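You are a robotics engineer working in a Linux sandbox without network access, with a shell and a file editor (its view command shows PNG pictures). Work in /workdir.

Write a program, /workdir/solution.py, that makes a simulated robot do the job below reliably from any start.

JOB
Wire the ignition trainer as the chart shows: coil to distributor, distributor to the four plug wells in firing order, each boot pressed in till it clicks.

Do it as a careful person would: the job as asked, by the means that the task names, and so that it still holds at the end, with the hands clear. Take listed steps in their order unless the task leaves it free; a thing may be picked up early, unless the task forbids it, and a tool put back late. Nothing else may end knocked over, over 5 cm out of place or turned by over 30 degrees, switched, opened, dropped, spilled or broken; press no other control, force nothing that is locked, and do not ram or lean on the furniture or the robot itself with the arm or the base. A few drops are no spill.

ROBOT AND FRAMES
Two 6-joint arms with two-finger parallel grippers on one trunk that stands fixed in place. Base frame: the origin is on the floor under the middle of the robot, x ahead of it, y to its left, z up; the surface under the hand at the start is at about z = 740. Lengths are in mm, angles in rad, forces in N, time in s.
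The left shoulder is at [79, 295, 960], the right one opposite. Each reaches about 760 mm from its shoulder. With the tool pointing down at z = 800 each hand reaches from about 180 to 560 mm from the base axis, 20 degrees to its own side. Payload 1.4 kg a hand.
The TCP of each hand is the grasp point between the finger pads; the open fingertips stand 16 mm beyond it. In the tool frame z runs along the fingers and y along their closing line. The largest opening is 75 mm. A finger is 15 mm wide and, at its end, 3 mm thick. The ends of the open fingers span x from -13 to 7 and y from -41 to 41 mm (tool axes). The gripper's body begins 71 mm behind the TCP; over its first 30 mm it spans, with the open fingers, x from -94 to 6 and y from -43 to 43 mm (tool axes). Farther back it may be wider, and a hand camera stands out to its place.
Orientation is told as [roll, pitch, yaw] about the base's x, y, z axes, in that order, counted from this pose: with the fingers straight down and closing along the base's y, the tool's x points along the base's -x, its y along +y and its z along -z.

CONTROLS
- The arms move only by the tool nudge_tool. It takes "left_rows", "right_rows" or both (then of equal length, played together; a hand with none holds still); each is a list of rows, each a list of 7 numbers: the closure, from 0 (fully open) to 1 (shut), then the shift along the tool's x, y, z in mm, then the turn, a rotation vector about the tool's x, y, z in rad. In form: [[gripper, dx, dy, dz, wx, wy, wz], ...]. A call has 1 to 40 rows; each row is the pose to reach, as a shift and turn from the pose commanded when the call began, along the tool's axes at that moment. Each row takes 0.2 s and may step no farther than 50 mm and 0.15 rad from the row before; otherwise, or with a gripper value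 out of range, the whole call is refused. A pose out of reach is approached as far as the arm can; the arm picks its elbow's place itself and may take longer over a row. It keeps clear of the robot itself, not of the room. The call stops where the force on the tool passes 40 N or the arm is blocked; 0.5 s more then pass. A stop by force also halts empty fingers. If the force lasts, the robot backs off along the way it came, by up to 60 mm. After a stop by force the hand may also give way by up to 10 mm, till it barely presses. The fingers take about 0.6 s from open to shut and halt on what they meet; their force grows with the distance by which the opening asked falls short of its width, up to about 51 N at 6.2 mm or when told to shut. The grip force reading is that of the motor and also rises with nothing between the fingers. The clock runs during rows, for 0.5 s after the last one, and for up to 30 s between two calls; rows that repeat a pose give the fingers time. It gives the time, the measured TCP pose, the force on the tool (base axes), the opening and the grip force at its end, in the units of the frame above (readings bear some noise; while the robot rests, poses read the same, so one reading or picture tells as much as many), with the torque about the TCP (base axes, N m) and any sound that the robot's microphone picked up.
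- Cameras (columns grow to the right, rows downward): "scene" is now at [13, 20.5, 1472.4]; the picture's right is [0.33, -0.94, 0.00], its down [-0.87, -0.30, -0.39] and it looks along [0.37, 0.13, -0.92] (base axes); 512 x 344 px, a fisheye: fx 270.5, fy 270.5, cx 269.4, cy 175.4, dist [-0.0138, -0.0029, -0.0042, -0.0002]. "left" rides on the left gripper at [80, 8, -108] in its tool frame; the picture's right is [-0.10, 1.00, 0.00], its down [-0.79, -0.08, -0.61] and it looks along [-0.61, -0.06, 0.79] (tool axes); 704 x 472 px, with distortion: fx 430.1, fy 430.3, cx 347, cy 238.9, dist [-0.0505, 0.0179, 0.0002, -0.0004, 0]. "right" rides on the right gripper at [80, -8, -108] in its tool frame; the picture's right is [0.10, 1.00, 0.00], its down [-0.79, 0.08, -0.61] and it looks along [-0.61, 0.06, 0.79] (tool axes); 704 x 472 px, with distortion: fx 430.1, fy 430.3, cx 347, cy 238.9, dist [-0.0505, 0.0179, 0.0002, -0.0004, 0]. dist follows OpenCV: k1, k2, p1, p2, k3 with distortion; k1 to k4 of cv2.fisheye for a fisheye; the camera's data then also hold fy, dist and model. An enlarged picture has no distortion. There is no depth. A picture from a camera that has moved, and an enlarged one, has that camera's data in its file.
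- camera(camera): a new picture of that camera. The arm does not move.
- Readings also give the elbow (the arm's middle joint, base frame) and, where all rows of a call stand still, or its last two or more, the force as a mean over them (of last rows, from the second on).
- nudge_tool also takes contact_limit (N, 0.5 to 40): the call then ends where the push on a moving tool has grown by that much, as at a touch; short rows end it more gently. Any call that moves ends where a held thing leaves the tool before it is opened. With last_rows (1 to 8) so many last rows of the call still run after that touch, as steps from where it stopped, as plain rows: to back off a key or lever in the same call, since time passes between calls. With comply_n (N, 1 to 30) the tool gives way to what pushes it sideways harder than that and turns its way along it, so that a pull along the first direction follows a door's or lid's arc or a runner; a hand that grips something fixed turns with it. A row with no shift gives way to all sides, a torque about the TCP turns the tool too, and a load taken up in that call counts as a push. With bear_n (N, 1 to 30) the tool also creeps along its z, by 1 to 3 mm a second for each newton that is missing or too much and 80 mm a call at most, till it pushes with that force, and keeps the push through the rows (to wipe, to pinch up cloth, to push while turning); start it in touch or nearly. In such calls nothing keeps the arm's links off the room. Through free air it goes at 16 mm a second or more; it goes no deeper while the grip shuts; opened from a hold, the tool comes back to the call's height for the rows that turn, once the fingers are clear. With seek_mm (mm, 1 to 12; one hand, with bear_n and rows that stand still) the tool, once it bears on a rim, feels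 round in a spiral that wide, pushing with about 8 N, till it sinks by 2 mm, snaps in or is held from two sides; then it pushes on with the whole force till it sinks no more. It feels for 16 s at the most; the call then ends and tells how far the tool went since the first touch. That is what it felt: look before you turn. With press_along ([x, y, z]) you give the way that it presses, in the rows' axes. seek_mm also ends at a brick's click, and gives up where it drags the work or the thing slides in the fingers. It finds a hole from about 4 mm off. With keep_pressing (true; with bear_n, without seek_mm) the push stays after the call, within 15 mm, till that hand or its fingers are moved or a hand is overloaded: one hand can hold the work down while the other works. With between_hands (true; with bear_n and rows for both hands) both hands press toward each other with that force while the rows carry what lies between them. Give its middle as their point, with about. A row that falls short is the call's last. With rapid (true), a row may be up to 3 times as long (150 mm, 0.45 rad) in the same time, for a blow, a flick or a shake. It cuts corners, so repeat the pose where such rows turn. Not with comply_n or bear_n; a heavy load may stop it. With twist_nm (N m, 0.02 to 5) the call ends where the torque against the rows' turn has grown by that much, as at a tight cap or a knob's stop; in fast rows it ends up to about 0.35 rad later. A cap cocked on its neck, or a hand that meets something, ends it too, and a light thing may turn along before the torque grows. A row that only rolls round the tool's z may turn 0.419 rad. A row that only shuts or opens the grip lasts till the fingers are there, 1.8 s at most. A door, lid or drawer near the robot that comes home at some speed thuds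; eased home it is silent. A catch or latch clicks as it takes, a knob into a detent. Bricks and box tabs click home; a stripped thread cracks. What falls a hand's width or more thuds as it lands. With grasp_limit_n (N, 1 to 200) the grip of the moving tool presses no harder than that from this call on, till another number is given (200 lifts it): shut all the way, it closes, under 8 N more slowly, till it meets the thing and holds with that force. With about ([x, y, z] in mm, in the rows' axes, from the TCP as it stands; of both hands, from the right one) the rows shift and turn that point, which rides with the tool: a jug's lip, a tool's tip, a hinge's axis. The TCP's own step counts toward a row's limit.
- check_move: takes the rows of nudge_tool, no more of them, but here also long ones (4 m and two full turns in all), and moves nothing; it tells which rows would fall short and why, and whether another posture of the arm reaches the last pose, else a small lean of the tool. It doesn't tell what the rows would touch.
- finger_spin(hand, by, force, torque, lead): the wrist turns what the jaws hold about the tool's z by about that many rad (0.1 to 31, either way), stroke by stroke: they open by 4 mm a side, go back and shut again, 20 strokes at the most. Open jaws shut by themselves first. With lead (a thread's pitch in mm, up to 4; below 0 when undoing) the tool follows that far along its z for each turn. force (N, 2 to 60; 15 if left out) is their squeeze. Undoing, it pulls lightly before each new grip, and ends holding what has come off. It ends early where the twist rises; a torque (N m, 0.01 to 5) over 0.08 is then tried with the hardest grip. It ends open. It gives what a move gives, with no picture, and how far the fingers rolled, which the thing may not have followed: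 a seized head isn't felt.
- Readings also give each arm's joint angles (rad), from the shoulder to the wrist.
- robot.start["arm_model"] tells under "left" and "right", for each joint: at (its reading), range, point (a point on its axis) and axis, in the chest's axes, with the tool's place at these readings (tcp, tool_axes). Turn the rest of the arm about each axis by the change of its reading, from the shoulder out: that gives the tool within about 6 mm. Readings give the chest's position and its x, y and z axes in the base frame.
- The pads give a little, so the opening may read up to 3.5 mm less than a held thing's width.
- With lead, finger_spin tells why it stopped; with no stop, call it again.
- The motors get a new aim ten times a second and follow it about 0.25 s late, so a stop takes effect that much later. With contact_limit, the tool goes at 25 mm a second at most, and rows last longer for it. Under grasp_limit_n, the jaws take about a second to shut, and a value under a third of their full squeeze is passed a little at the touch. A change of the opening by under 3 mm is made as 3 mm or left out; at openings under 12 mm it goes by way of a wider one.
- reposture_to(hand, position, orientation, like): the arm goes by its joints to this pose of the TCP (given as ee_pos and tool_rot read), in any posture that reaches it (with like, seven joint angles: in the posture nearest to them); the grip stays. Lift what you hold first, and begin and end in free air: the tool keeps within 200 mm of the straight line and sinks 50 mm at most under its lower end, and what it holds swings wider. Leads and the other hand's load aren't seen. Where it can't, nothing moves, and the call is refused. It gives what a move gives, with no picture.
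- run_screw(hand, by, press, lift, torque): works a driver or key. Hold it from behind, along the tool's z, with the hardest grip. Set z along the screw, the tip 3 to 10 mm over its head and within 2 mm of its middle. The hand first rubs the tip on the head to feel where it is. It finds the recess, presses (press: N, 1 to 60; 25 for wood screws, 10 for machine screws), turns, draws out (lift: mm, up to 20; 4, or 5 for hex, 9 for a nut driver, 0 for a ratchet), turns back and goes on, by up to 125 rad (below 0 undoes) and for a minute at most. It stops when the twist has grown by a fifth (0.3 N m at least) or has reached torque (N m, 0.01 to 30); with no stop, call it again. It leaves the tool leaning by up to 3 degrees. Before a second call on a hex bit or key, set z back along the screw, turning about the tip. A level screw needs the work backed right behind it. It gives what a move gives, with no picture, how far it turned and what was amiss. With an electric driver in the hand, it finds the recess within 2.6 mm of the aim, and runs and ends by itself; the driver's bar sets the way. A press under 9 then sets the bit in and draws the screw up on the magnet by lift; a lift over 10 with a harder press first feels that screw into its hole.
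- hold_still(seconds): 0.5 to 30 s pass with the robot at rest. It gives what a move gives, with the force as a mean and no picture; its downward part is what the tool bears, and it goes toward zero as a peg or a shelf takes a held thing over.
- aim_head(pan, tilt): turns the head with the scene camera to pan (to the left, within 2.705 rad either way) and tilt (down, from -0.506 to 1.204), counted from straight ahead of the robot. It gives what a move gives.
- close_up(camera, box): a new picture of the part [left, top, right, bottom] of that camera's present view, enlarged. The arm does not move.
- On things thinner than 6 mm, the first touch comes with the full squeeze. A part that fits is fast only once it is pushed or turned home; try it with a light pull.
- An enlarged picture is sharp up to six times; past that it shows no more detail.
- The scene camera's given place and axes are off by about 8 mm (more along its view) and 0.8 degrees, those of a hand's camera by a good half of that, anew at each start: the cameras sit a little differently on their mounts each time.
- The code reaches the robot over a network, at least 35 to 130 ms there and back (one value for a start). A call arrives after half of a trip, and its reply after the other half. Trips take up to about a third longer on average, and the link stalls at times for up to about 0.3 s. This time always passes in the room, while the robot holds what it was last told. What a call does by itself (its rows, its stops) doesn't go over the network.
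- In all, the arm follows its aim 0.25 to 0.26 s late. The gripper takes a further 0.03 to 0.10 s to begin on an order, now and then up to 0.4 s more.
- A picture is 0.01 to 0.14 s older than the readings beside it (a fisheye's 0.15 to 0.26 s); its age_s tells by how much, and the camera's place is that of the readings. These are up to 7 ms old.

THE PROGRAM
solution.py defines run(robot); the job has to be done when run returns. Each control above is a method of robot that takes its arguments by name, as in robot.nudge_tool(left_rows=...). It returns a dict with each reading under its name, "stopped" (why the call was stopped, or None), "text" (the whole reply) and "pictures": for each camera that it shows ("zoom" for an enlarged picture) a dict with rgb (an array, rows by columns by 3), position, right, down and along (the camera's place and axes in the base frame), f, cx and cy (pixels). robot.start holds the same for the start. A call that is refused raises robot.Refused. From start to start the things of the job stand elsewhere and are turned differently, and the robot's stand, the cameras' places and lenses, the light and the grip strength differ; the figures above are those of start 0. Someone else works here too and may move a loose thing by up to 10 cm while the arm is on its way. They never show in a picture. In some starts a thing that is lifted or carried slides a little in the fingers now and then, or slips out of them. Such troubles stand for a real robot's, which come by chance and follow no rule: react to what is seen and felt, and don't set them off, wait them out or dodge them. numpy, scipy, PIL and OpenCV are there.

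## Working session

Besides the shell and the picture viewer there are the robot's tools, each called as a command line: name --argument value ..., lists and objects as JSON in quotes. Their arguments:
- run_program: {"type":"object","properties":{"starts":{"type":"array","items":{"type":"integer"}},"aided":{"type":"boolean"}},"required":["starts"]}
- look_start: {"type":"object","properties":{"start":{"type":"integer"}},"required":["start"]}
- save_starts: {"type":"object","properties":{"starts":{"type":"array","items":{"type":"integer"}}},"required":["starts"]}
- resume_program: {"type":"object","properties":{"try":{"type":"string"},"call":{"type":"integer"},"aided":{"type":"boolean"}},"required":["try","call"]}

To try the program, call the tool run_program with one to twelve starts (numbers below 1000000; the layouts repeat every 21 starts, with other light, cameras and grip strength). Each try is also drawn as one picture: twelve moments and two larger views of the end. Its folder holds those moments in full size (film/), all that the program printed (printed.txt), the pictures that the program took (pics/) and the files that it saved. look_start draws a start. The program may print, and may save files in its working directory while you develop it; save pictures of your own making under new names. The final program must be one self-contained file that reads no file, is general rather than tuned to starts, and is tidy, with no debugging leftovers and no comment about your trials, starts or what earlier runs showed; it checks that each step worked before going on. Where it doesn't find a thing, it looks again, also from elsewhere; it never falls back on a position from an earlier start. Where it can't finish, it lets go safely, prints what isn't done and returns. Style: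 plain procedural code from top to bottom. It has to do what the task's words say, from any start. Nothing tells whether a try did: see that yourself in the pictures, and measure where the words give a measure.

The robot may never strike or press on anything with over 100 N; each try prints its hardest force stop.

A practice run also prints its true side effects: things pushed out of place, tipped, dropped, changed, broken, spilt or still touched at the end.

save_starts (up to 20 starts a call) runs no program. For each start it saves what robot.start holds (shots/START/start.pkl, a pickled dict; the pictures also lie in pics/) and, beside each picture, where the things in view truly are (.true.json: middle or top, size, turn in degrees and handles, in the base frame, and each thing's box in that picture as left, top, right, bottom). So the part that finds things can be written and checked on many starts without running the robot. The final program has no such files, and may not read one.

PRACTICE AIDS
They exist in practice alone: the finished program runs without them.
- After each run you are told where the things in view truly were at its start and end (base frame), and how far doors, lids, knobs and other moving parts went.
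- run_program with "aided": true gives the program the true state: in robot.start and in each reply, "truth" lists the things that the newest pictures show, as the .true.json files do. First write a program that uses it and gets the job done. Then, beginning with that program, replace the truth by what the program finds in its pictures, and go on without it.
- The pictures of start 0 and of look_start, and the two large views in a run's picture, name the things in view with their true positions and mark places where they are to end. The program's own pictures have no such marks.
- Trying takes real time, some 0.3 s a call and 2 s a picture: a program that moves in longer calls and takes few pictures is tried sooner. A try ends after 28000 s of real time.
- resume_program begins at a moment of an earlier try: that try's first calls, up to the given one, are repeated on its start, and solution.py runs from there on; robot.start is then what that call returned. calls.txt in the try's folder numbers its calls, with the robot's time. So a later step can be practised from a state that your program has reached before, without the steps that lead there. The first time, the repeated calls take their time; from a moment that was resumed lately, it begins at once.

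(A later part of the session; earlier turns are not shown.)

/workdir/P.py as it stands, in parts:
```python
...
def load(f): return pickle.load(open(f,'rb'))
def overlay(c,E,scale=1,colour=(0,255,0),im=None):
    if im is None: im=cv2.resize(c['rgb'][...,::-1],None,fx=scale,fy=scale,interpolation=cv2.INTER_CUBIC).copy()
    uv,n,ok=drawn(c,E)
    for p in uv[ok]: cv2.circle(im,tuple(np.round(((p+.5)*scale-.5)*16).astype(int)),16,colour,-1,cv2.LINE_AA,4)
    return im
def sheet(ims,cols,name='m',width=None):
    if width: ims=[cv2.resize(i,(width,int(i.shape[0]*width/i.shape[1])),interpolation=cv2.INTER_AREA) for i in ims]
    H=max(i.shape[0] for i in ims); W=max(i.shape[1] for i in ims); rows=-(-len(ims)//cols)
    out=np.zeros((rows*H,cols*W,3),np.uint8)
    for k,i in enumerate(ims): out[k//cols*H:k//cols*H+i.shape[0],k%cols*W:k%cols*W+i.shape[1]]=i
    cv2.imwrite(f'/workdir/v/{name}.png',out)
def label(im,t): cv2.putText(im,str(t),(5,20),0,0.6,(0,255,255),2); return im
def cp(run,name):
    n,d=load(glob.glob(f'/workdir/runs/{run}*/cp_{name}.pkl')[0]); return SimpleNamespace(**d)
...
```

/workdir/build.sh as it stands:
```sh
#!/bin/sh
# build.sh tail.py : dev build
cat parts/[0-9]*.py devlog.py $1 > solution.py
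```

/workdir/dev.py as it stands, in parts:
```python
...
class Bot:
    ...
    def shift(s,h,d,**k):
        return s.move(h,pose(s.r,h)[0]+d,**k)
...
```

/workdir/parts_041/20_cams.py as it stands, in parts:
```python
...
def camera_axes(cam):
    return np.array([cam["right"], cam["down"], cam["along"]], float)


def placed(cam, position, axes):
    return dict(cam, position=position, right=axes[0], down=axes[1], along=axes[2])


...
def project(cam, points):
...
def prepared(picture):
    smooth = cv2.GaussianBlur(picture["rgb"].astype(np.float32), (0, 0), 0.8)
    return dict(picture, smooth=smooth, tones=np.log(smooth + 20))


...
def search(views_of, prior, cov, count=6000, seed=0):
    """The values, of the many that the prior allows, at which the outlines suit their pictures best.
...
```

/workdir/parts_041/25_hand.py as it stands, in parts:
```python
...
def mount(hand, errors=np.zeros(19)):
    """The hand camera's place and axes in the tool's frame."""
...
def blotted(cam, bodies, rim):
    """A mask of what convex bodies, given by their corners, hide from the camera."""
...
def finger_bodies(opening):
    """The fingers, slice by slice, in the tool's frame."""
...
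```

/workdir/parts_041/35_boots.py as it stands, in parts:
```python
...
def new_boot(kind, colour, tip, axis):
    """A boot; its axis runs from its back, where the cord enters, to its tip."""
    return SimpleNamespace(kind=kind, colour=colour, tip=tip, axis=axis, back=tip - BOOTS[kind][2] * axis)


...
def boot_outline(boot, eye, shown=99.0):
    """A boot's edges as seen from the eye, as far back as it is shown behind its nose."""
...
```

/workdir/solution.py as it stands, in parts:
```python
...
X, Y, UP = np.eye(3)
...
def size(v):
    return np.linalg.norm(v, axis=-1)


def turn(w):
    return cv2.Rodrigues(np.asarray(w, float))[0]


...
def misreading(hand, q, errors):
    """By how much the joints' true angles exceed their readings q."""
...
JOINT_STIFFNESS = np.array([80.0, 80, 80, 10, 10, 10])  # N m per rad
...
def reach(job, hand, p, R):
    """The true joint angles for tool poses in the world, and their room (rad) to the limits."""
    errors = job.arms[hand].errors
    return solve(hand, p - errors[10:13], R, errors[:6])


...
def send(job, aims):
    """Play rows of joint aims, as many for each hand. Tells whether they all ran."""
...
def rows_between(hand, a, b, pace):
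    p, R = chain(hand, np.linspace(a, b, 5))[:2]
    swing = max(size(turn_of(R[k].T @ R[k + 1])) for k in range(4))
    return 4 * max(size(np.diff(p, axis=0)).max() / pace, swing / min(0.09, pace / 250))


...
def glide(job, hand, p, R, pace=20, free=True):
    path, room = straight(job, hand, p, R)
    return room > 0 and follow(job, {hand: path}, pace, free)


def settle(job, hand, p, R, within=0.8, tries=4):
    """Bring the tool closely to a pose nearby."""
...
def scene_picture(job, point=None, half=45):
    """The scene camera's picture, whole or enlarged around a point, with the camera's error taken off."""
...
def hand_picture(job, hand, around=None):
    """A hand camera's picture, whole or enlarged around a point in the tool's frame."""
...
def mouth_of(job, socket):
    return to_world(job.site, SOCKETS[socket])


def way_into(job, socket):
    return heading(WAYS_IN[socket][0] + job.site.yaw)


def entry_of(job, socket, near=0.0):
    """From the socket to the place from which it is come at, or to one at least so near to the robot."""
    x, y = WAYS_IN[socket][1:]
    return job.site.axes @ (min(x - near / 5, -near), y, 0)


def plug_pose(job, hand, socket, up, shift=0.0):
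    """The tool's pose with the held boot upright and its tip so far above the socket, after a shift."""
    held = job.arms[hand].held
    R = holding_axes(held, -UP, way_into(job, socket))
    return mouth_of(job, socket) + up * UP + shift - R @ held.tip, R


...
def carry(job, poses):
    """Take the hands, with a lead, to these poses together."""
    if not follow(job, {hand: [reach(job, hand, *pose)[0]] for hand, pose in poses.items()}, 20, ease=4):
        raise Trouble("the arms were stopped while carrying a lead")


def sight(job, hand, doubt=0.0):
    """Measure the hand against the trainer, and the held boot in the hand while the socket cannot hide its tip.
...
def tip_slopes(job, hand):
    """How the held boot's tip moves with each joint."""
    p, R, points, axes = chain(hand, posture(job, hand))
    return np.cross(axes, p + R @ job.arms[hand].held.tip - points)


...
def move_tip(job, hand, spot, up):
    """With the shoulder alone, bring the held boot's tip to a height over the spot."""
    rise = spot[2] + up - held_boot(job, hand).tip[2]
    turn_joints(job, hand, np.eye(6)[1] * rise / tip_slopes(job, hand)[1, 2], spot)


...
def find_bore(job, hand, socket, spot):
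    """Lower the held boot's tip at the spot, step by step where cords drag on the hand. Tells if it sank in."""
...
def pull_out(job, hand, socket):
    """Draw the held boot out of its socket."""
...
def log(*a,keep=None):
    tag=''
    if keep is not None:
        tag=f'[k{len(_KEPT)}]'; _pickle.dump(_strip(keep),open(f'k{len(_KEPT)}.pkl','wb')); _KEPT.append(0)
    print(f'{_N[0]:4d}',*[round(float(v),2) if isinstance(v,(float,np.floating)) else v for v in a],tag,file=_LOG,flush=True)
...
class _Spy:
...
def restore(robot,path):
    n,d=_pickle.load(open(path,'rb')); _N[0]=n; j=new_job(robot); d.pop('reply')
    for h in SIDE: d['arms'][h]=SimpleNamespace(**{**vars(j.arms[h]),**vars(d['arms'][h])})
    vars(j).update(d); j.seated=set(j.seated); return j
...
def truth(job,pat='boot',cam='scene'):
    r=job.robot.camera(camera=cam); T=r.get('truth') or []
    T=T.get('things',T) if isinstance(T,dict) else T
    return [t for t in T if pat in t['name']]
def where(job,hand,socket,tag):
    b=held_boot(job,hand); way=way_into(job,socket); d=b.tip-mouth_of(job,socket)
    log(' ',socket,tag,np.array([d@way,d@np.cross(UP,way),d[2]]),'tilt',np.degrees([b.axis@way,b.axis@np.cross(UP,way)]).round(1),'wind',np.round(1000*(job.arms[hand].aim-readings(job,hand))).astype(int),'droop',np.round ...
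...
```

```bash
cd /workdir && cat > tail.py <<'EOT'
def wind2(job, hand, socket, force, shift=(0,0), tilt=(0,0), loops=()):
    arm, way = job.arms[hand], way_into(job, socket); side=np.cross(UP,way)
    def rest_at(shift, tilt):
        p, R = plug_pose(job, hand, socket, -20, shift[0]*way+shift[1]*side)
        T = turn(np.radians(tilt[0])*-side + np.radians(tilt[1])*way)   # tip axis leans toward +way / +side
        pivot = mouth_of(job, socket)+shift[0]*way+shift[1]*side - 10*UP
        q = reach(job, hand, pivot+T@(p-pivot), T@R)[0]
        return q - misreading(hand, q - misreading(hand, q, arm.errors), arm.errors) + arm.slack[:, 0]
    rest = rest_at(shift, tilt); w = - force * tip_slopes(job, hand)[:, 2] / 1000 / JOINT_STIFFNESS
    rise = np.linspace(arm.aim, rest+w, 2 + int(abs(force) / 1.5))[1:]
    mid = [rest_at(np.add(shift,s), np.add(tilt,t))+w for s,t in loops]
    fall = np.linspace(rest+w, rest, 3 + int(rows_between(hand, rest+w, rest, 32)))
    send(job, {hand: np.vstack([rise, *mid, rest+w, fall])})
def tr(job,hand,socket):
    m=mouth_of(job,socket); T=truth(job,'long boot',hand)
    T=[t for t in T if size(np.array(t['centre'])[:2]-m[:2])<45]
    log('   truth',[(t['centre'],t['tilt'],t['yaw']) for t in T],'F',job.reply[hand+'_contact_force'],'M',job.reply[hand+'_moment'])
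def main(robot):
    robot=_Spy(robot); job=restore(robot,'/workdir/runs/041_start12/cp_frontwell4.pkl')
    hand,socket='right','well 4'
    mouth, way = mouth_of(job, socket), way_into(job, socket); log('mouth',mouth,way)
    carry(job, {hand: plug_pose(job, hand, socket, 28, entry_of(job, socket))})
    job.arms[hand].socket = socket
    glide(job, hand, *plug_pose(job, hand, socket, 26))
    settle(job, hand, *plug_pose(job, hand, socket, 20), 5, 3)
    sight(job, hand, 4); where(job, hand, socket, "above")
    b=2.3
    M={'back4':dict(shift=(b-4,0)),'fwd4':dict(shift=(b+4,0)),'p+3':dict(shift=(b,0),tilt=(3,0)),'p-3':dict(shift=(b,0),tilt=(-3,0)),
       'side+4':dict(shift=(b,4)),'side-4':dict(shift=(b,-4)),'back8':dict(shift=(b-8,0))}
    orders=[['fwd4','p+3','side+4','back4','p-3','side-4','back8'],['side-4','p-3','back4','back8'],['back4','back8','p-3','side-4'],['p+3','side+4','fwd4','back8'],['back8','back4']]
    for trial,order in enumerate(orders):
        log('TRIAL',trial)
        for k in range(3):
            glide(job, hand, *plug_pose(job, hand, socket, 9, (2 + b) * way), 10)
            sight(job, hand, 1.5); where(job, hand, socket, "hover")
            if trial==0: tr(job,hand,socket)
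            settle(job, hand, *plug_pose(job, hand, socket, 6, (1.5 + b) * way), 2, 2)
            if find_bore(job, hand, socket, mouth + b * way): break
            move_tip(job, hand, mouth, 7)
        tr(job,hand,socket)
        job.heard.discard('snap')
        wind2(job,hand,socket,20,shift=(b,0)); where(job,hand,socket,'plain'); tr(job,hand,socket)
        if 'snap' not in job.heard:
            if trial<2: log(keep=[hand_picture(job,hand),hand_picture(job,hand,job.arms[hand].held.tip-20*job.arms[hand].held.axis),scene_picture(job,mouth+20*UP,50)])
            for name in order:
                wind2(job,hand,socket,20,**M[name]); where(job,hand,socket,name); tr(job,hand,socket)
                if 'snap' in job.heard: break
        pull_out(job,hand,socket)
EOT
./build.sh tail.py; python -m py_compile solution.py
```

```text
(no output)
```

resume_program --try "041_start12" --call 391 --aided true

```text
start 12: the program ran to its end; ended at 1321 s after 363 calls; force stops 2, the hardest at 40 N; side effects: ig four a is still touched; ig four b is still touched; picture: runs/042_start12/film.png
truly, at the start (base frame, mm): blue coil lead middle [437.0, 251.0, 745.0]; short boot middle [438.0, 399.0, 749.0], turned 0.0 degrees; short boot middle [435.0, 104.0, 749.0], turned 179.0 degrees; shortest red lead middle [416.0, -133.0, 745.0]; short boot middle [458.0, 29.0, 749.0], turned -15.0 degrees; long boot middle [389.0, -309.0, 749.0], turned 174.0 degrees; short red lead middle [413.0, 29.0, 748.0]; short boot middle [376.0, 239.0, 749.0], turned 6.0 degrees; long boot middle [452.0, -190.0, 749.0], turned -170.0 degrees; long red lead middle [362.0, 36.0, 744.0]; short boot middle [365.0, 309.0, 749.0], turned 1.0 degrees; long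 boot middle [359.0, -247.0, 749.0], turned 179.0 degrees; longest red lead middle [312.0, 59.0, 744.0]; short boot middle [319.0, 381.0, 749.0], turned 99.0 degrees; long boot middle [305.0, -274.0, 749.0], turned -1.0 degrees
truly, at the end (base frame, mm): blue coil lead middle [549.0, 228.0, 935.0]; short boot middle [545.0, 173.0, 857.0], turned 34.0 degrees; short boot middle [545.0, 277.0, 851.0], turned 145.0 degrees; shortest red lead middle [537.0, 96.0, 924.0]; short boot middle [520.0, 148.0, 843.0], turned 4.0 degrees; long boot middle [545.0, 47.0, 812.0], turned -128.0 degrees; short red lead middle [431.0, 244.0, 744.0]; short boot middle [437.0, 457.0, 749.0], turned 2.0 degrees; long boot middle [432.0, 22.0, 749.0], turned -179.0 degrees; long red lead middle [537.0, 31.0, 953.0]; short boot middle [520.0, 198.0, 843.0], turned -34.0 degrees; long boot middle [545.0, -129.0, 812.0], turned 131.0 degrees; longest red lead middle [508.0, 14.0, 994.0]; short boot middle [465.0, 258.0, 909.0], turned -53.0 degrees; long boot middle [550.0, -216.0, 856.0], turned 101.0 degrees; wiring chart middle [793.0, -91.0, 873.0], turned -96.0 degrees
```

```bash
cd /workdir; grep -v "trainer\| aim\| held \| low \|hover" runs/042_start12/log.txt | sed 's/ droop \[[^]]*\]//' | cut -c1-190 | awk '/ down /{d=$0;next} {if(d){print d; d=""} print}'
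```

```text
 530 mouth [ 554.31 -214.32  800.  ] [0.87 0.49 0.  ] 
 537   well 4 above [-3.25  4.08 14.27] tilt [2.8 0.4] wind [  6  10 -89 174  54 -40] 746 
 537 TRIAL 0 
 541    truth [([544.0, -214.0, 839.0], 8, 94.0)] F [3.4, 0.9, -1.3] M [-0.09, -0.08, -0.04] 
 588   well 4 down [ 7.74 -3.92 91.3 ] tilt [ 9.9 -4.2] wind [  14   37 -117  173   52  -44] 818 
 594    truth [([541.0, -213.0, 835.0], 8, 94.0)] F [-1.5, 0.9, -1.2] M [-0.03, 0.0, 0.04] 
 615   well 4 down [ 6.05 -0.8  -1.45] tilt [ 1.3 -0.9] wind [  0  18 -83 159  61 -42] 862 
 616    truth [([548.0, -216.0, 831.0], 7, 93.0)] F [-2.6, 0.0, 2.3] M [-0.03, -0.02, 0.01] 
 617   well 4 plain [  6.76   2.53 -13.95] tilt [1.7 0. ] wind [  1  15 -60 163  68 -47] 868 
 618    truth [([547.0, -215.0, 819.0], 6, 94.0)] F [-7.0, -1.1, 5.9] M [0.07, -0.02, 0.12] 
 621 [k25]
 622   well 4 fwd4 [  6.98   2.8  -14.03] tilt [1.3 0.3] wind [  5  24 -69 155  72 -46] 874 
 623    truth [([548.0, -215.0, 819.0], 7, 94.0)] F [-8.1, -3.3, 6.8] M [0.05, -0.07, 0.12] 
 624   well 4 p+3 [  7.11   2.31 -15.09] tilt [5.  0.2] wind [  4   7 -62 177  75 -48] 880 
 625    truth [([546.0, -216.0, 817.0], 3, 94.0)] F [0.0, -1.2, 2.8] M [0.12, -0.03, 0.1] 
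 626   well 4 side+4 [  7.     3.3  -15.93] tilt [2.  0.1] wind [  7   4 -60 178  69 -49] 885 
 627    truth [([547.0, -215.0, 817.0], 6, 94.0)] F [-2.8, -3.4, 3.4] M [0.17, -0.19, 0.06] 
 628   well 4 back4 [  6.06   0.37 -15.58] tilt [ 2.3 -0.1] wind [  2  -1 -54 184  67 -50] 891 
 629    truth [([547.0, -215.0, 817.0], 6, 94.0)] F [-2.5, -0.8, 0.9] M [0.22, -0.33, 0.02] 
 630   well 4 p-3 [  5.8    2.81 -16.02] tilt [-1.   0.5] wind [ 10   8 -63 171  94 -40] 896 
 631    truth [([548.0, -215.0, 817.0], 9, 96.0)] F [-2.0, -3.0, 3.5] M [0.4, -0.51, 0.13] 
 632   well 4 side-4 [  6.29   1.27 -15.59] tilt [1.6 0.4] wind [  0  12 -61 162  78 -46] 902 
 633    truth [([547.0, -215.0, 817.0], 6, 95.0)] F [-3.0, -1.6, 3.2] M [0.02, -0.02, 0.15] 
 634   well 4 back8 [  5.61   0.6  -14.95] tilt [ 3.2 -0.6] wind [  0 -10 -55 210  72 -45] 907 
 635    truth [([547.0, -215.0, 817.0], 5, 95.0)] F [1.7, 0.4, -2.9] M [0.25, -0.31, 0.1] 
 636 pulled 4 [  3.15   2.67 -11.37] 
 637 pulled 10 [-0.68 -0.98 11.58] 
 637 TRIAL 1 
 709   well 4 down [ 6.76 -0.33 -3.19] tilt [ 2.5 -1. ] wind [  2  16 -79 178  52 -44] 1031 
 710    truth [([548.0, -215.0, 832.0], 2, 95.0)] F [-5.5, -0.5, 4.2] M [-0.14, 0.22, -0.02] 
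 711   well 4 plain [  4.53   1.34 -20.18] tilt [ 1.1 -0. ] wind [  5  -4 -59 166  64 -43] 1037 
 712    truth [([546.0, -216.0, 815.0], 3, 96.0)] F [-1.0, -0.9, 3.5] M [0.01, -0.1, 0.16] 
 715 [k41]
 716   ! nudge_tool None ['heard: snap'] 
 716   well 4 side-4 [  4.12  -0.34 -21.19] tilt [0.7 0.2] wind [  1  -3 -57 155  65 -43] 1043 
 717    truth [([546.0, -216.0, 813.0], 4, 96.0)] F [-1.1, -0.3, 0.4] M [0.13, -0.11, 0.07] 
 718 pulled 4 [  1.19   1.26 -17.62] 
 719   ! nudge_tool None ['heard: pop'] 
 719 pulled 10 [ 3.7  -1.12 14.46] 
 719 TRIAL 2 
 831   well 4 down [ 10.62  -3.76 133.95] tilt [14.3 -5.7] wind [  18   35 -121  196   43  -44] 1217 
 834    truth [([536.0, -215.0, 836.0], 1, 99.0)] F [-1.5, -0.4, -0.8] M [-0.03, -0.02, 0.02] 
 835   ! nudge_tool stopped in row 15 (right hand): the force on the tool passed its limit at 40 N (the readings are from after the stop); the commanded pose is now the measured one ['stoppe
 837   well 4 plain [ 8.39  6.2  -1.12] tilt [2.8 1.3] wind [ 2  0 -1  5  3  0] 1231 
 838    truth [([544.0, -212.0, 832.0], 4, 101.0)] F [-0.6, -0.5, 0.4] M [-0.03, 0.0, 0.01] 
 839   well 4 back4 [ 8.86  1.1  -3.31] tilt [ 0.2 -0.4] wind [ -2  37   6  44  66 -18] 1237 
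 840    truth [([548.0, -211.0, 832.0], 6, 102.0)] F [-7.4, 0.1, 9.7] M [0.01, 0.23, 0.03] 
 841   well 4 back8 [  7.05  -2.42 -15.56] tilt [-0.6 -1.6] wind [-13  -2  15  68  29  -9] 1242 
 842    truth [([547.0, -215.0, 819.0], 7, 101.0)] F [0.5, 1.2, 0.0] M [0.25, -0.33, 0.04] 
 843   well 4 p-3 [  6.89  -1.06 -15.74] tilt [-4.1 -0.5] wind [  1   9   2  54  53 -12] 1248 
 844    truth [([549.0, -214.0, 819.0], 10, 101.0)] F [-0.2, -1.5, 0.9] M [0.33, -0.56, 0.0] 
 845   well 4 side-4 [  6.84  -2.36 -15.25] tilt [-1.9 -0.7] wind [-10  22   2  29  36 -10] 1253 
 846    truth [([548.0, -215.0, 819.0], 8, 101.0)] F [-4.2, 0.0, 4.6] M [-0.02, -0.02, 0.03] 
 847 pulled 4 [  5.88   1.4  -12.43] 
 848 pulled 10 [-2.24 -6.56  3.34] 
 848 TRIAL 3 
 865   well 4 down [ 1.67 -0.45 -2.76] tilt [-2.8 -0. ] wind [ 0  2 -4  0  3  1] 1280 
 866    truth [([546.0, -217.0, 830.0], 4, 100.0)] F [-4.4, -0.1, 1.3] M [0.0, -0.1, -0.01] 
 867   ! nudge_tool None ['heard: snap'] 
 867   well 4 plain [  3.27   0.79 -19.41] tilt [-0.3 -0.3] wind [ -3   1  -3 -20  -4   7] 1286 
 868    truth [([545.0, -216.0, 812.0], 1, 100.0)] F [-1.2, 0.1, -0.5] M [-0.02, -0.12, 0.03] 
 869   ! nudge_tool None ['heard: pop'] 
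 869 pulled 4 [ 8.45  2.67 19.61] 
 869 TRIAL 4 
 889   well 4 down [ 1.38  0.19 -5.31] tilt [-0.7  0.2] wind [-3  2 -3 -1 -1  2] 1312 
 890    truth [([545.0, -217.0, 829.0], 1, 100.0)] F [0.1, 0.8, -1.0] M [-0.04, -0.01, 0.04] 
 891   ! nudge_tool None ['heard: snap'] 
 891   well 4 plain [  2.31  -0.17 -21.82] tilt [-0.5  0.1] wind [ -4  -7   1 -16  -5   2] 1318 
 892    truth [([545.0, -217.0, 812.0], 1, 100.0)] F [-0.5, -0.1, -2.3] M [0.04, -0.14, -0.02] 
 893   ! nudge_tool None ['heard: pop'] 
 893 pulled 4 [ 7.1   1.78 21.13] 
```

```bash
cd /workdir && grep " held \|TRIAL\|truth\|pulled" runs/042_start12/log.txt | cut -c1-110 | awk '/ held /{ if ($0 ~ /\[k/) print; next} {print}' | grep -v "^ *[0-9]* *truth" ; echo; grep -n " held right\|grip right\|CHECKPOINT\|above" runs/041_start12/log.txt | awk '/\[k|grip|CHECK|above/' | sed -n '/frontwell3/,$p' | cut -c1-120 | head -50
```

```text
 537 held right 0.82 [36.65  0.75 29.64] 59.32 0.01 0.0 16.5 [k0]
 537 TRIAL 0 
 540 held right 0.89 [36.72  0.73 29.49] 59.68 0.01 0.0 16.5 [k2]
 593 held right 0.89 [36.64  0.76 29.61] 59.7 0.01 0.01 16.5 [k20]
 636 pulled 4 [  3.15   2.67 -11.37] 
 637 pulled 10 [-0.68 -0.98 11.58] 
 637 TRIAL 1 
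 640 held right 0.87 [36.82  0.59 29.34] 61.31 0.01 0.01 16.5 [k26]
 665 held right 0.91 [36.66  0.64 29.74] 61.85 0.01 0.01 16.5 [k31]
 689 held right 0.93 [36.65  0.65 29.77] 62.01 0.01 0.01 16.5 [k36]
 718 pulled 4 [  1.19   1.26 -17.62] 
 719 pulled 10 [ 3.7  -1.12 14.46] 
 719 TRIAL 2 
 722 held right 0.92 [36.6   0.63 29.85] 62.48 0.01 0.02 16.5 [k42]
 764 held right 0.94 [36.43  0.6  30.24] 62.77 0.01 0.01 16.5 [k59]
 784 held right 0.93 [36.49  0.58 30.13] 62.74 0.01 0.01 16.5 [k64]
 847 pulled 4 [  5.88   1.4  -12.43] 
 848 pulled 10 [-2.24 -6.56  3.34] 
 848 TRIAL 3 
 851 held right 0.84 [38.19  0.81 27.04] 65.87 0.01 0.01 16.5 [k82]
 869 pulled 4 [ 8.45  2.67 19.61] 
 869 TRIAL 4 
 872 held right 0.85 [38.33  0.67 25.56] 67.92 0.01 0.01 16.5 [k87]
 893 pulled 4 [ 7.1   1.78 21.13] 

234: 270 CHECKPOINT frontwell3 
235: 275 held right 0.9 [35.21  0.69 27.9 ] 60.6 0.01 -0.0 16.8 [k79]
237: 275   well 3 above [ 1.27  0.88 19.77] tilt [-1.  -0.2] wind [ -2  -2  -2 -16   5   1] droop [  0  -3  -3 -13   6  
238: 278 held right 0.91 [35.18  0.71 27.93] 60.75 0.01 -0.0 16.8 [k81]
254: 301 held right 0.91 [35.88  0.59 26.52] 64.49 0.01 0.0 16.8 [k85]
277: 324 CHECKPOINT fronttower3 
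280: 329   tower 3 above [-1.07  0.85 18.9 ] tilt [ 0.5 -0.5] wind [ 1  1 -5 -6 -5  2] droop [ 1 -1 -2 -8 -4  3] 614 
298: 349 CHECKPOINT begin4349 
330: 388 held right 0.92 [38.32  0.48 26.41] 67.91 0.0 0.36 10.4 [k109]
331: 388 grip right 10.86 2.35 
333: 391 held right 0.88 [38.1   0.52 26.93] 67.23 0.01 0.36 10.4 [k110]
334: 391 grip right 10.94 2.33 
335: 391 CHECKPOINT frontwell4 
336: 396 held right 0.89 [36.7   0.8  29.78] 60.35 0.01 0.0 16.5 [k111]
338: 396   well 4 above [ 3.37 -0.17 20.11] tilt [6.4 1. ] wind [ -2  -9   1 -14   6   2] droop [ -1  -8   0 -11   4   3
339: 399 held right 0.89 [36.78  0.76 29.4 ] 59.75 0.02 0.0 16.5 [k113]
355: 418 held right 0.9 [36.72  0.72 29.64] 60.83 0.01 0.0 16.5 [k117]
375: 440 held right 0.92 [36.65  0.73 29.76] 61.32 0.01 0.0 16.5 [k122]
390: 455 held right 0.92 [36.64  0.69 29.76] 61.76 0.01 0.01 16.5 [k126]
406: 475 held right 0.92 [36.58  0.67 29.81] 61.77 0.01 0.01 16.5 [k130]
425: 496 held right 0.93 [36.56  0.65 29.79] 61.88 0.01 0.01 16.5 [k135]
448: 530 held right 0.92 [36.6   0.66 29.8 ] 61.71 0.01 0.0 16.5 [k142]
449: 530 grip right 10.11 2.57 
450: 530 CHECKPOINT frontwell4 
451: 535 held right 0.87 [36.67  0.64 29.66] 61.64 0.01 0.01 16.5 [k143]
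453: 535   well 4 above [ 1.38  2.25 19.72] tilt [0.  0.5] wind [  0  -4  -5 -13  17   5] droop [ -1  -3  -5 -10   9   2
454: 538 held right 0.92 [36.59  0.63 29.77] 61.81 0.01 0.01 16.5 [k145]
474: 560 held right 0.92 [36.6   0.61 29.72] 62.57 0.01 0.01 16.5 [k150]
489: 581 held right 0.9 [36.83  0.54 29.17] 63.79 0.01 0.01 16.5 [k154]
508: 601 CHECKPOINT fronttower4 
511: 606   tower 4 above [ 0.29  3.47 18.29] tilt [-0.2 -0.5] wind [  8  -3  -3 -21  -8   0] droop [  6  -2  -4 -18  -7 
533: 629 CHECKPOINT begin2629 
549: 649 CHECKPOINT begin2649 
563: 666 held right 0.64 [33.18  1.59 28.96] 61.44 0.0 0.55 10.4 [k172]
564: 666 grip right 10.9 -1.22 
576: 681 held right 0.95 [33.58  0.49 28.04] 60.97 0.0 0.36 10.4 [k177]
577: 681 grip right 9.4 -0.59 
578: 681 CHECKPOINT frontwell2 
579: 686 held right 0.94 [33.47  0.53 28.21] 60.83 0.0 0.02 16.2 [k178]
581: 686   well 2 above [ 1.78 -1.82 22.27] tilt [ 0.5 -0.1] wind [-1  2  1 -8 -2  3] droop [ 0  0  0 -9 -1  4] 1303 
582: 689 held right 0.95 [33.46  0.53 28.17] 60.65 0.0 0.01 16.5 [k180]
613: 723 held right 0.9 [30.48  0.43 17.65] 64.21 -0.0 0.35 10.4 [k190]
614: 723 grip right 2.92 3.86 
616: 729 held right 0.66 [30.37  0.38 17.89] 64.1 -0.01 0.36 10.4 [k191]
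617: 729 grip right 3.14 3.76 
618: 729 CHECKPOINT fronttower2 
619: 736 held right 0.92 [30.47  0.46 17.73] 64.14 -0.0 0.0 16.5 [k192]
621: 736   tower 2 above [-7.11 -2.34  9.46] tilt [-1.5  1. ] wind [  5 -12 -14 -73   0  -6] droop [  4 -10 -12 -70   3 
622: 739 held right 0.92 [30.45  0.48 17.79] 64.13 -0.0 0.0 16.5 [k194]
673: 787 held right 0.91 [30.3   0.54 18.08] 64.16 -0.0 -0.0 16.2 [k212]
```

```bash
cd /workdir && cat P.py kv.py; python - <<'E'
from P import *
for k in (110,111,112):
    o=load('041_start12',k); print(k,type(o),[type(x) for x in o], o[0]['rgb'].shape, o[0]['f'])
E
```

```text
"""dev: load all parts into one namespace"""
import glob,pickle
for _f in sorted(glob.glob('/workdir/parts/[0-9]*.py')): exec(compile(open(_f).read(),_f,'exec'))
np.set_printoptions(precision=2,suppress=True,linewidth=160)
def surveys():
    out={}
    for f in glob.glob('/workdir/runs/*_start*/survey.pkl'): out[int(f.split('start')[1].split('/')[0])]=f
    return dict(sorted(out.items()))
def load(f): return pickle.load(open(f,'rb'))
def overlay(c,E,scale=1,colour=(0,255,0),im=None):
    if im is None: im=cv2.resize(c['rgb'][...,::-1],None,fx=scale,fy=scale,interpolation=cv2.INTER_CUBIC).copy()
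    uv,n,ok=drawn(c,E)
    for p in uv[ok]: cv2.circle(im,tuple(np.round(((p+.5)*scale-.5)*16).astype(int)),16,colour,-1,cv2.LINE_AA,4)
    return im
def sheet(ims,cols,name='m',width=None):
    if width: ims=[cv2.resize(i,(width,int(i.shape[0]*width/i.shape[1])),interpolation=cv2.INTER_AREA) for i in ims]
    H=max(i.shape[0] for i in ims); W=max(i.shape[1] for i in ims); rows=-(-len(ims)//cols)
    out=np.zeros((rows*H,cols*W,3),np.uint8)
    for k,i in enumerate(ims): out[k//cols*H:k//cols*H+i.shape[0],k%cols*W:k%cols*W+i.shape[1]]=i
    cv2.imwrite(f'/workdir/v/{name}.png',out)
def label(im,t): cv2.putText(im,str(t),(5,20),0,0.6,(0,255,255),2); return im
def cp(run,name):
    n,d=load(glob.glob(f'/workdir/runs/{run}*/cp_{name}.pkl')[0]); return SimpleNamespace(**d)
def log(*a,keep=None): print(*a)
from P import *
import sys
run=glob.glob(f'/workdir/runs/{sys.argv[1]}*')[0]; ims=[]
for k in sys.argv[2:]:
    o=load(f'{run}/k{k}.pkl'); o=o if isinstance(o,(list,tuple)) else [o]
    cams=[c for c in o if isinstance(c,dict)]; rest=[c for c in o if not isinstance(c,dict)]
    for c in cams:
        im=c['rgb'][...,::-1].copy()
        for b in rest:
            if isinstance(b,np.ndarray): overlay(c,b,1,(0,255,255),im)
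            elif b is not None: overlay(c,boot_outline(b,c['position']),1,(0,255,0),im)
        ims.append(label(im,k))
n=len(ims); sheet(ims,min(n,3) if n!=4 else 2,width=600 if n>2 else 704)Traceback (most recent call last):
  File "<stdin>", line 3, in <module>
TypeError: load() takes 1 positional argument but 2 were given
```

```bash
cd /workdir && ls runs/041_start12/pics | grep -E "^(39[0-9]|38[6-9])" ; cat > s42.py <<'E'
from P import *
import json
def pic(run,n):
    f=glob.glob(f'runs/{run}/pics/{n:03d}_*.png')[0]; d=json.load(open(f[:-4]+'.json'))
    c={k:(np.array(v,float) if isinstance(v,list) else v) for k,v in d.items()}; c['rgb']=cv2.imread(f)[...,::-1].copy(); return c
if __name__=='__main__':
    J=cp('041_start12','frontwell4'); arm=J.arms['right']
    ims=[]
    for n,poses in ((391,[([38.1,.52,26.93],67.23,.36)]),(396,[([36.7,.8,29.78],60.35,0),([38.1,.6,26.93],67.23,0)])):
        c=placed(prepared(pic('041_start12',n)),*mount('right',arm.errors))
        for tip,pitch,nar in poses:
            b=new_boot('long','red',np.array(tip),np.array([np.sin(np.radians(pitch)),0.01,np.cos(np.radians(pitch))]))
            E=boot_outline(b,c['position'],9); E[:,0,1]-=(E[:,0,1]-b.tip[1])*nar
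            g=dict(c,rgb=(255*(c['rgb']/255.)**0.55).astype(np.uint8))
            ims.append(label(overlay(g,E)[:,130:580],(n,pitch)))
    sheet(ims,3)
E
python s42.py
```

```text
394_scene.json
394_scene.png
395_zoom.json
395_zoom.png
396_zoom.json
396_zoom.png
397_zoom.json
397_zoom.png
398_zoom.json
398_zoom.pngTraceback (most recent call last):
  File "/workdir/s42.py", line 10, in <module>
    c=placed(prepared(pic('041_start12',n)),*mount('right',arm.errors))
                      ~~~^^^^^^^^^^^^^^^^^
  File "/workdir/s42.py", line 4, in pic
    f=glob.glob(f'runs/{run}/pics/{n:03d}_*.png')[0]; d=json.load(open(f[:-4]+'.json'))
      ~~~~~~~~~~~~~~~~~~~~~~~~~~~~~~~~~~~~~~~~~~~^^^
IndexError: list index out of range
```

View /workdir/v/m.png

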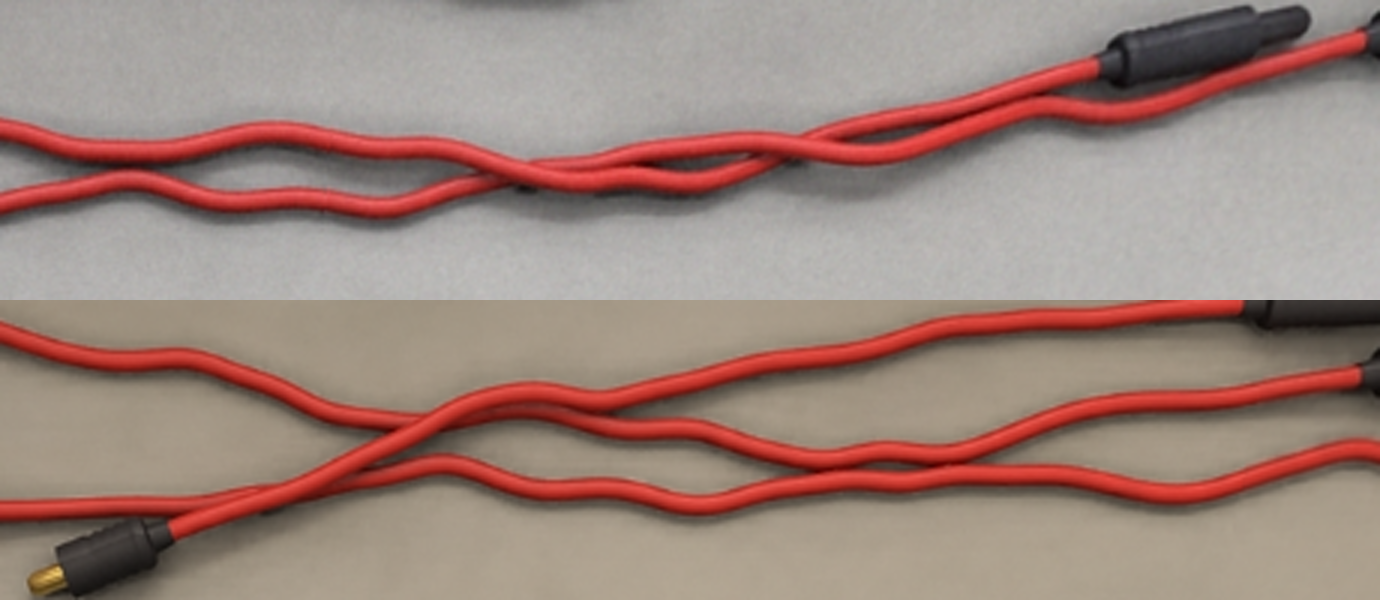

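```bash
cd /workdir && ls runs/041_start12/pics | wc -l; cat > s42.py <<'E'
from P import *
J=cp('041_start12','frontwell4'); arm=J.arms['right']
ims=[]
for k,poses in ((110,[([38.1,.52,26.93],67.23,.36)]),(112,[([36.7,.8,29.78],60.35,0),([38.1,.6,26.93],67.23,0)])):
    c=load(f'runs/041_start12/k{k}.pkl')[0]
    c=placed(prepared(c),*mount('right',arm.errors)); c.pop('hidden')
    if k==110: 
        uv=project(c,np.array([38.1,.5,26.9])); x0,y0=int(uv[0]-117),int(uv[1]-78)
        c=dict(c,rgb=cv2.resize(c['rgb'][y0:y0+157,x0:x0+235],None,fx=3,fy=3,interpolation=cv2.INTER_CUBIC),f=c['f']*3,fy=c['fy']*3,cx=(c['cx']-x0+.5)*3-.5,cy=(c['cy']-y0+.5)*3-.5)
    for tip,pitch,nar in poses:
        b=new_boot('long','red',np.array(tip),np.array([np.sin(np.radians(pitch)),0.01,np.cos(np.radians(pitch))]))
        E=boot_outline(b,c['position'],9); E[:,0,1]-=(E[:,0,1]-b.tip[1])*nar
        g=dict(c,rgb=(255*(c['rgb']/255.)**0.55).astype(np.uint8))
        ims.append(label(overlay(g,E,2)[300:,440:980].copy(),(k,pitch)))
sheet(ims,3)
E
python s42.py
```

```text
676
```

View /workdir/v/m.png

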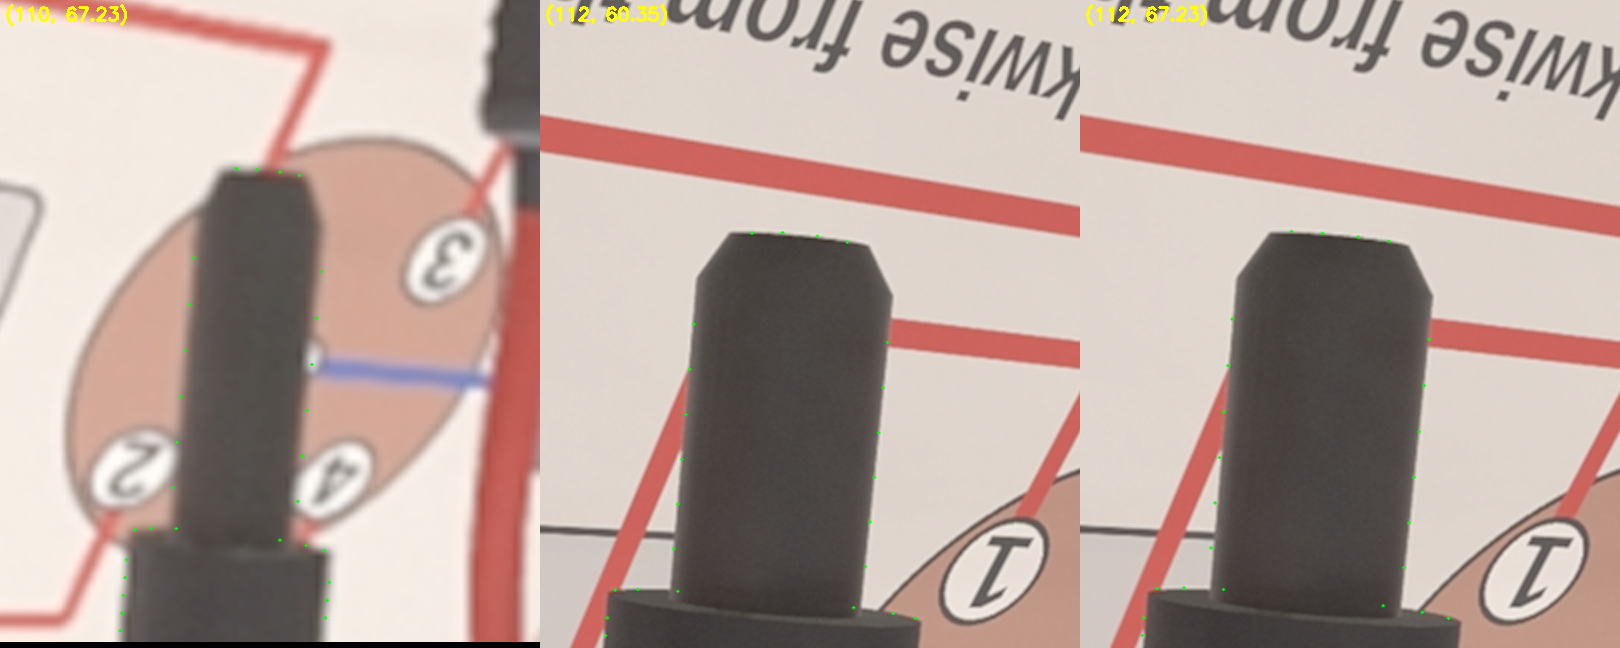

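```bash
cd /workdir && cat > s43.py <<'E'
from P import *
import re,os
# dataset: zoom pictures of held long boots near wells
def collect():
    out=[]
    for run in sorted(glob.glob('runs/04[012]_start*')):
        L=open(run+'/log.txt').read().split('\n')
        cps=glob.glob(run+'/cp_frontwell*.pkl') or glob.glob('runs/041_start12/cp_frontwell4.pkl')
        arm=load(cps[0])[1]['arms']['right']
        for i,l in enumerate(L[:-2]):
            m=re.match(r' *(\d+) held right (\S+) \[(.*?)\] (\S+) (\S+) (\S+) (\S+) \[k(\d+)\]',l)
            if m and 'trainer' in L[i+1] and re.search(r'well \d (above|hover)',L[i+2]):
                k=int(re.search(r'\[k(\d+)\]',L[i+1]).group(1)); c=load(f'{run}/k{k}.pkl')[0]
                c={q:v for q,v in c.items() if q!='hidden'}
                out.append(dict(run=run[5:],call=int(m.group(1)),socket=re.search(r'well \d',L[i+2]).group(0),tag=L[i+2].split()[3],cam=placed(c,*mount('right',arm.errors)),
                   tip=np.array(m.group(3).split(),float),pitch=float(m.group(4)),lean=float(m.group(5)),opening=float(m.group(7))))
    return out
if __name__=='__main__':
    D=collect(); pickle.dump(D,open('longs.pkl','wb')); print(len(D))
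    seen=set(); ims=[]
    for d in D:
        key=d['run'],d['socket']
        if key in seen or d['tag']!='above': continue
        seen.add(key); ax=np.array([np.sin(np.radians(d['pitch'])),d['lean'],np.cos(np.radians(d['pitch']))])
        u,v=project(d['cam'],d['tip']-20*ax).astype(int); im=d['cam']['rgb'][max(v-45,0):v+35,u-100:u+100].astype(np.float32)
        lo=np.median(im[-20:,70:130]); im=np.clip((im-lo)*5+110,0,255).astype(np.uint8)
        ims.append(label(cv2.resize(im[...,::-1],None,fx=1.5,fy=1.5),f"{d['run'][2]}.{d['run'][9:]} w{d['socket'][-1]} {d['pitch']:.0f}"))
    sheet(ims,5)
E
python s43.py
```

```text
114
```

View /workdir/v/m.png

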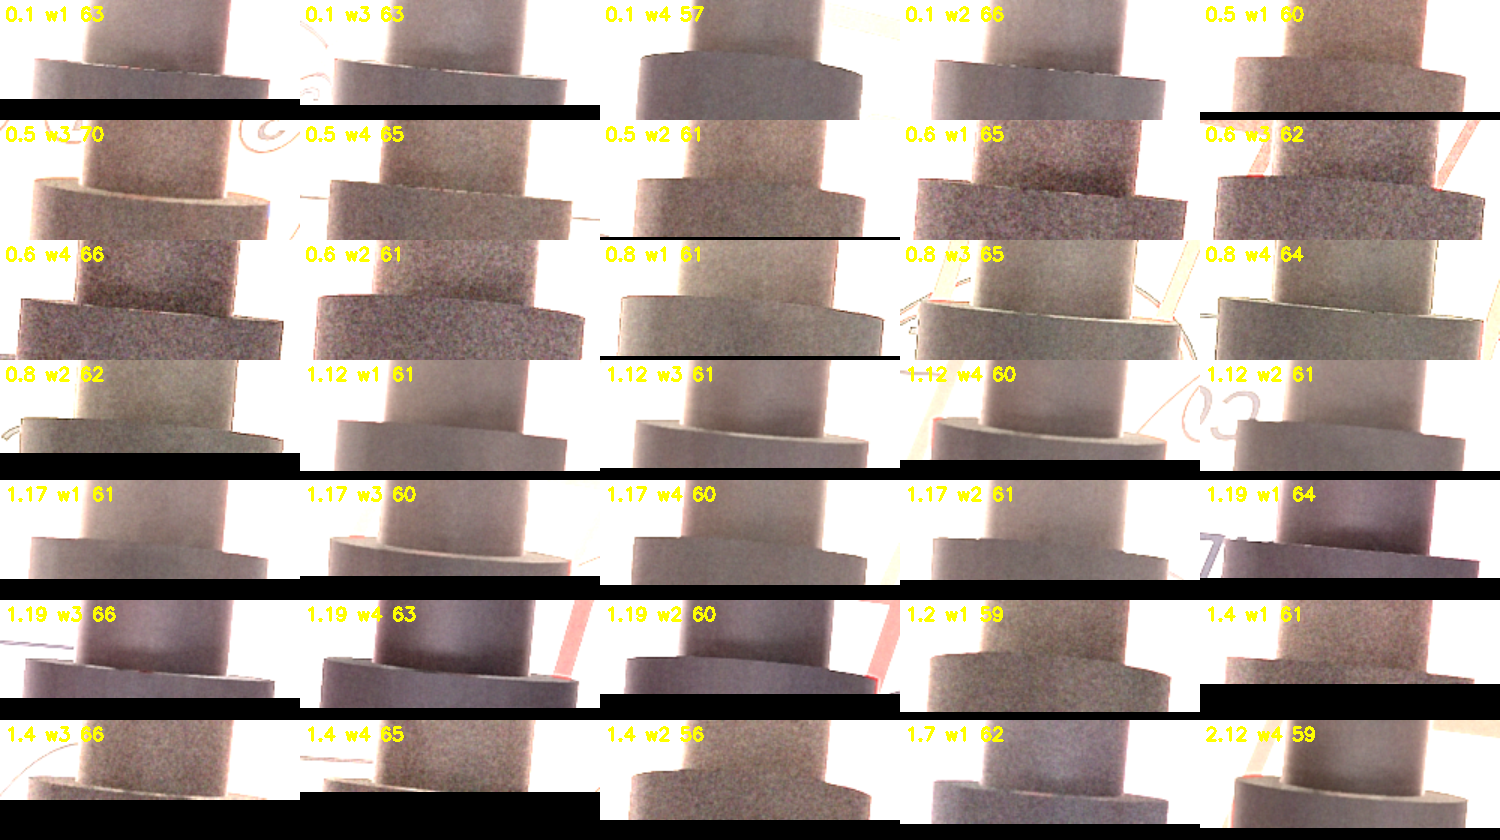

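```bash
cd /workdir && cat > s44.py <<'E'
from P import *
import re
def collect():
    out=[]
    for run in sorted(glob.glob('runs/04[012]_start*')):
        L=open(run+'/log.txt').read().split('\n')
        cps=glob.glob(run+'/cp_frontwell*.pkl') or glob.glob('runs/041_start12/cp_frontwell4.pkl')
        arm=load(cps[0])[1]['arms']['right']
        for i,l in enumerate(L[:-2]):
            m=re.match(r' *(\d+) held right (\S+) \[(.*?)\] (\S+) (\S+) (\S+) (\S+) \[k(\d+)\]',l)
            if m and 'trainer' in L[i+1] and re.search(r'well \d (above|hover)',L[i+2]):
                k=int(re.search(r'\[k(\d+)\]',L[i+1]).group(1)); c=load(f'{run}/k{k}.pkl')[0]
                w=load(f'{run}/k{m.group(8)}.pkl')[0]
                hid=blotted(placed(c,*mount('right',arm.errors)),finger_bodies(float(m.group(7))),7)
                c=placed(dict(c,hidden=hid),w['position'],camera_axes(w))
                after=[x for x in L[i:] if re.search(r'well \d F',x)]
                out.append(dict(run=run[5:],call=int(m.group(1)),socket=re.search(r'well \d',L[i+2]).group(0),tag=L[i+2].split()[3],cams=[w,c],
                   tip=np.array(m.group(3).split(),float),pitch=float(m.group(4)),lean=float(m.group(5)),opening=float(m.group(7)),after=re.search(r'\[.*?\]',after[0]).group(0) if after else ''))
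    return out
D=collect(); keep=[]; n={}
for d in D:
    key=d['run'],d['socket']; n[key]=n.get(key,0)+1
    if n[key]<=2 or d['run'].startswith('042') and n[key]%3==0: keep.append(d)
pickle.dump(keep,open('longs.pkl','wb')); print(len(keep)); print({k:(v.shape if hasattr(v,'shape') else v) for k,v in keep[0]['cams'][1].items()})
E
python s44.py; python - <<'E'
import pickle,glob
c=pickle.load(open('/workdir/runs/041_start12/k111.pkl','rb'))[0]; print(c['position'],c['along'],c['f'])
c=pickle.load(open('/workdir/runs/041_start12/k112.pkl','rb'))[0]; print(c['position'],c['along'],c['f'],c['cx'],c['cy'])
E
```

```text
73
{'position': (3,), 'right': (3,), 'down': (3,), 'along': (3,), 'f': 1271.6, 'cx': 321.3, 'cy': 709.9, 'age_s': 0.019, 'rgb': (474, 704, 3), 'joints': (6,), 'hidden': (474, 704)}
[  86.14517373   -9.69428547 -112.34071746] [-0.60616347  0.0665082   0.79255442] 430.1
[ 432.70099214 -297.10755479  830.52110039] [0.80468063 0.54037838 0.2459274 ] 1272.5 309.3 689.2
```

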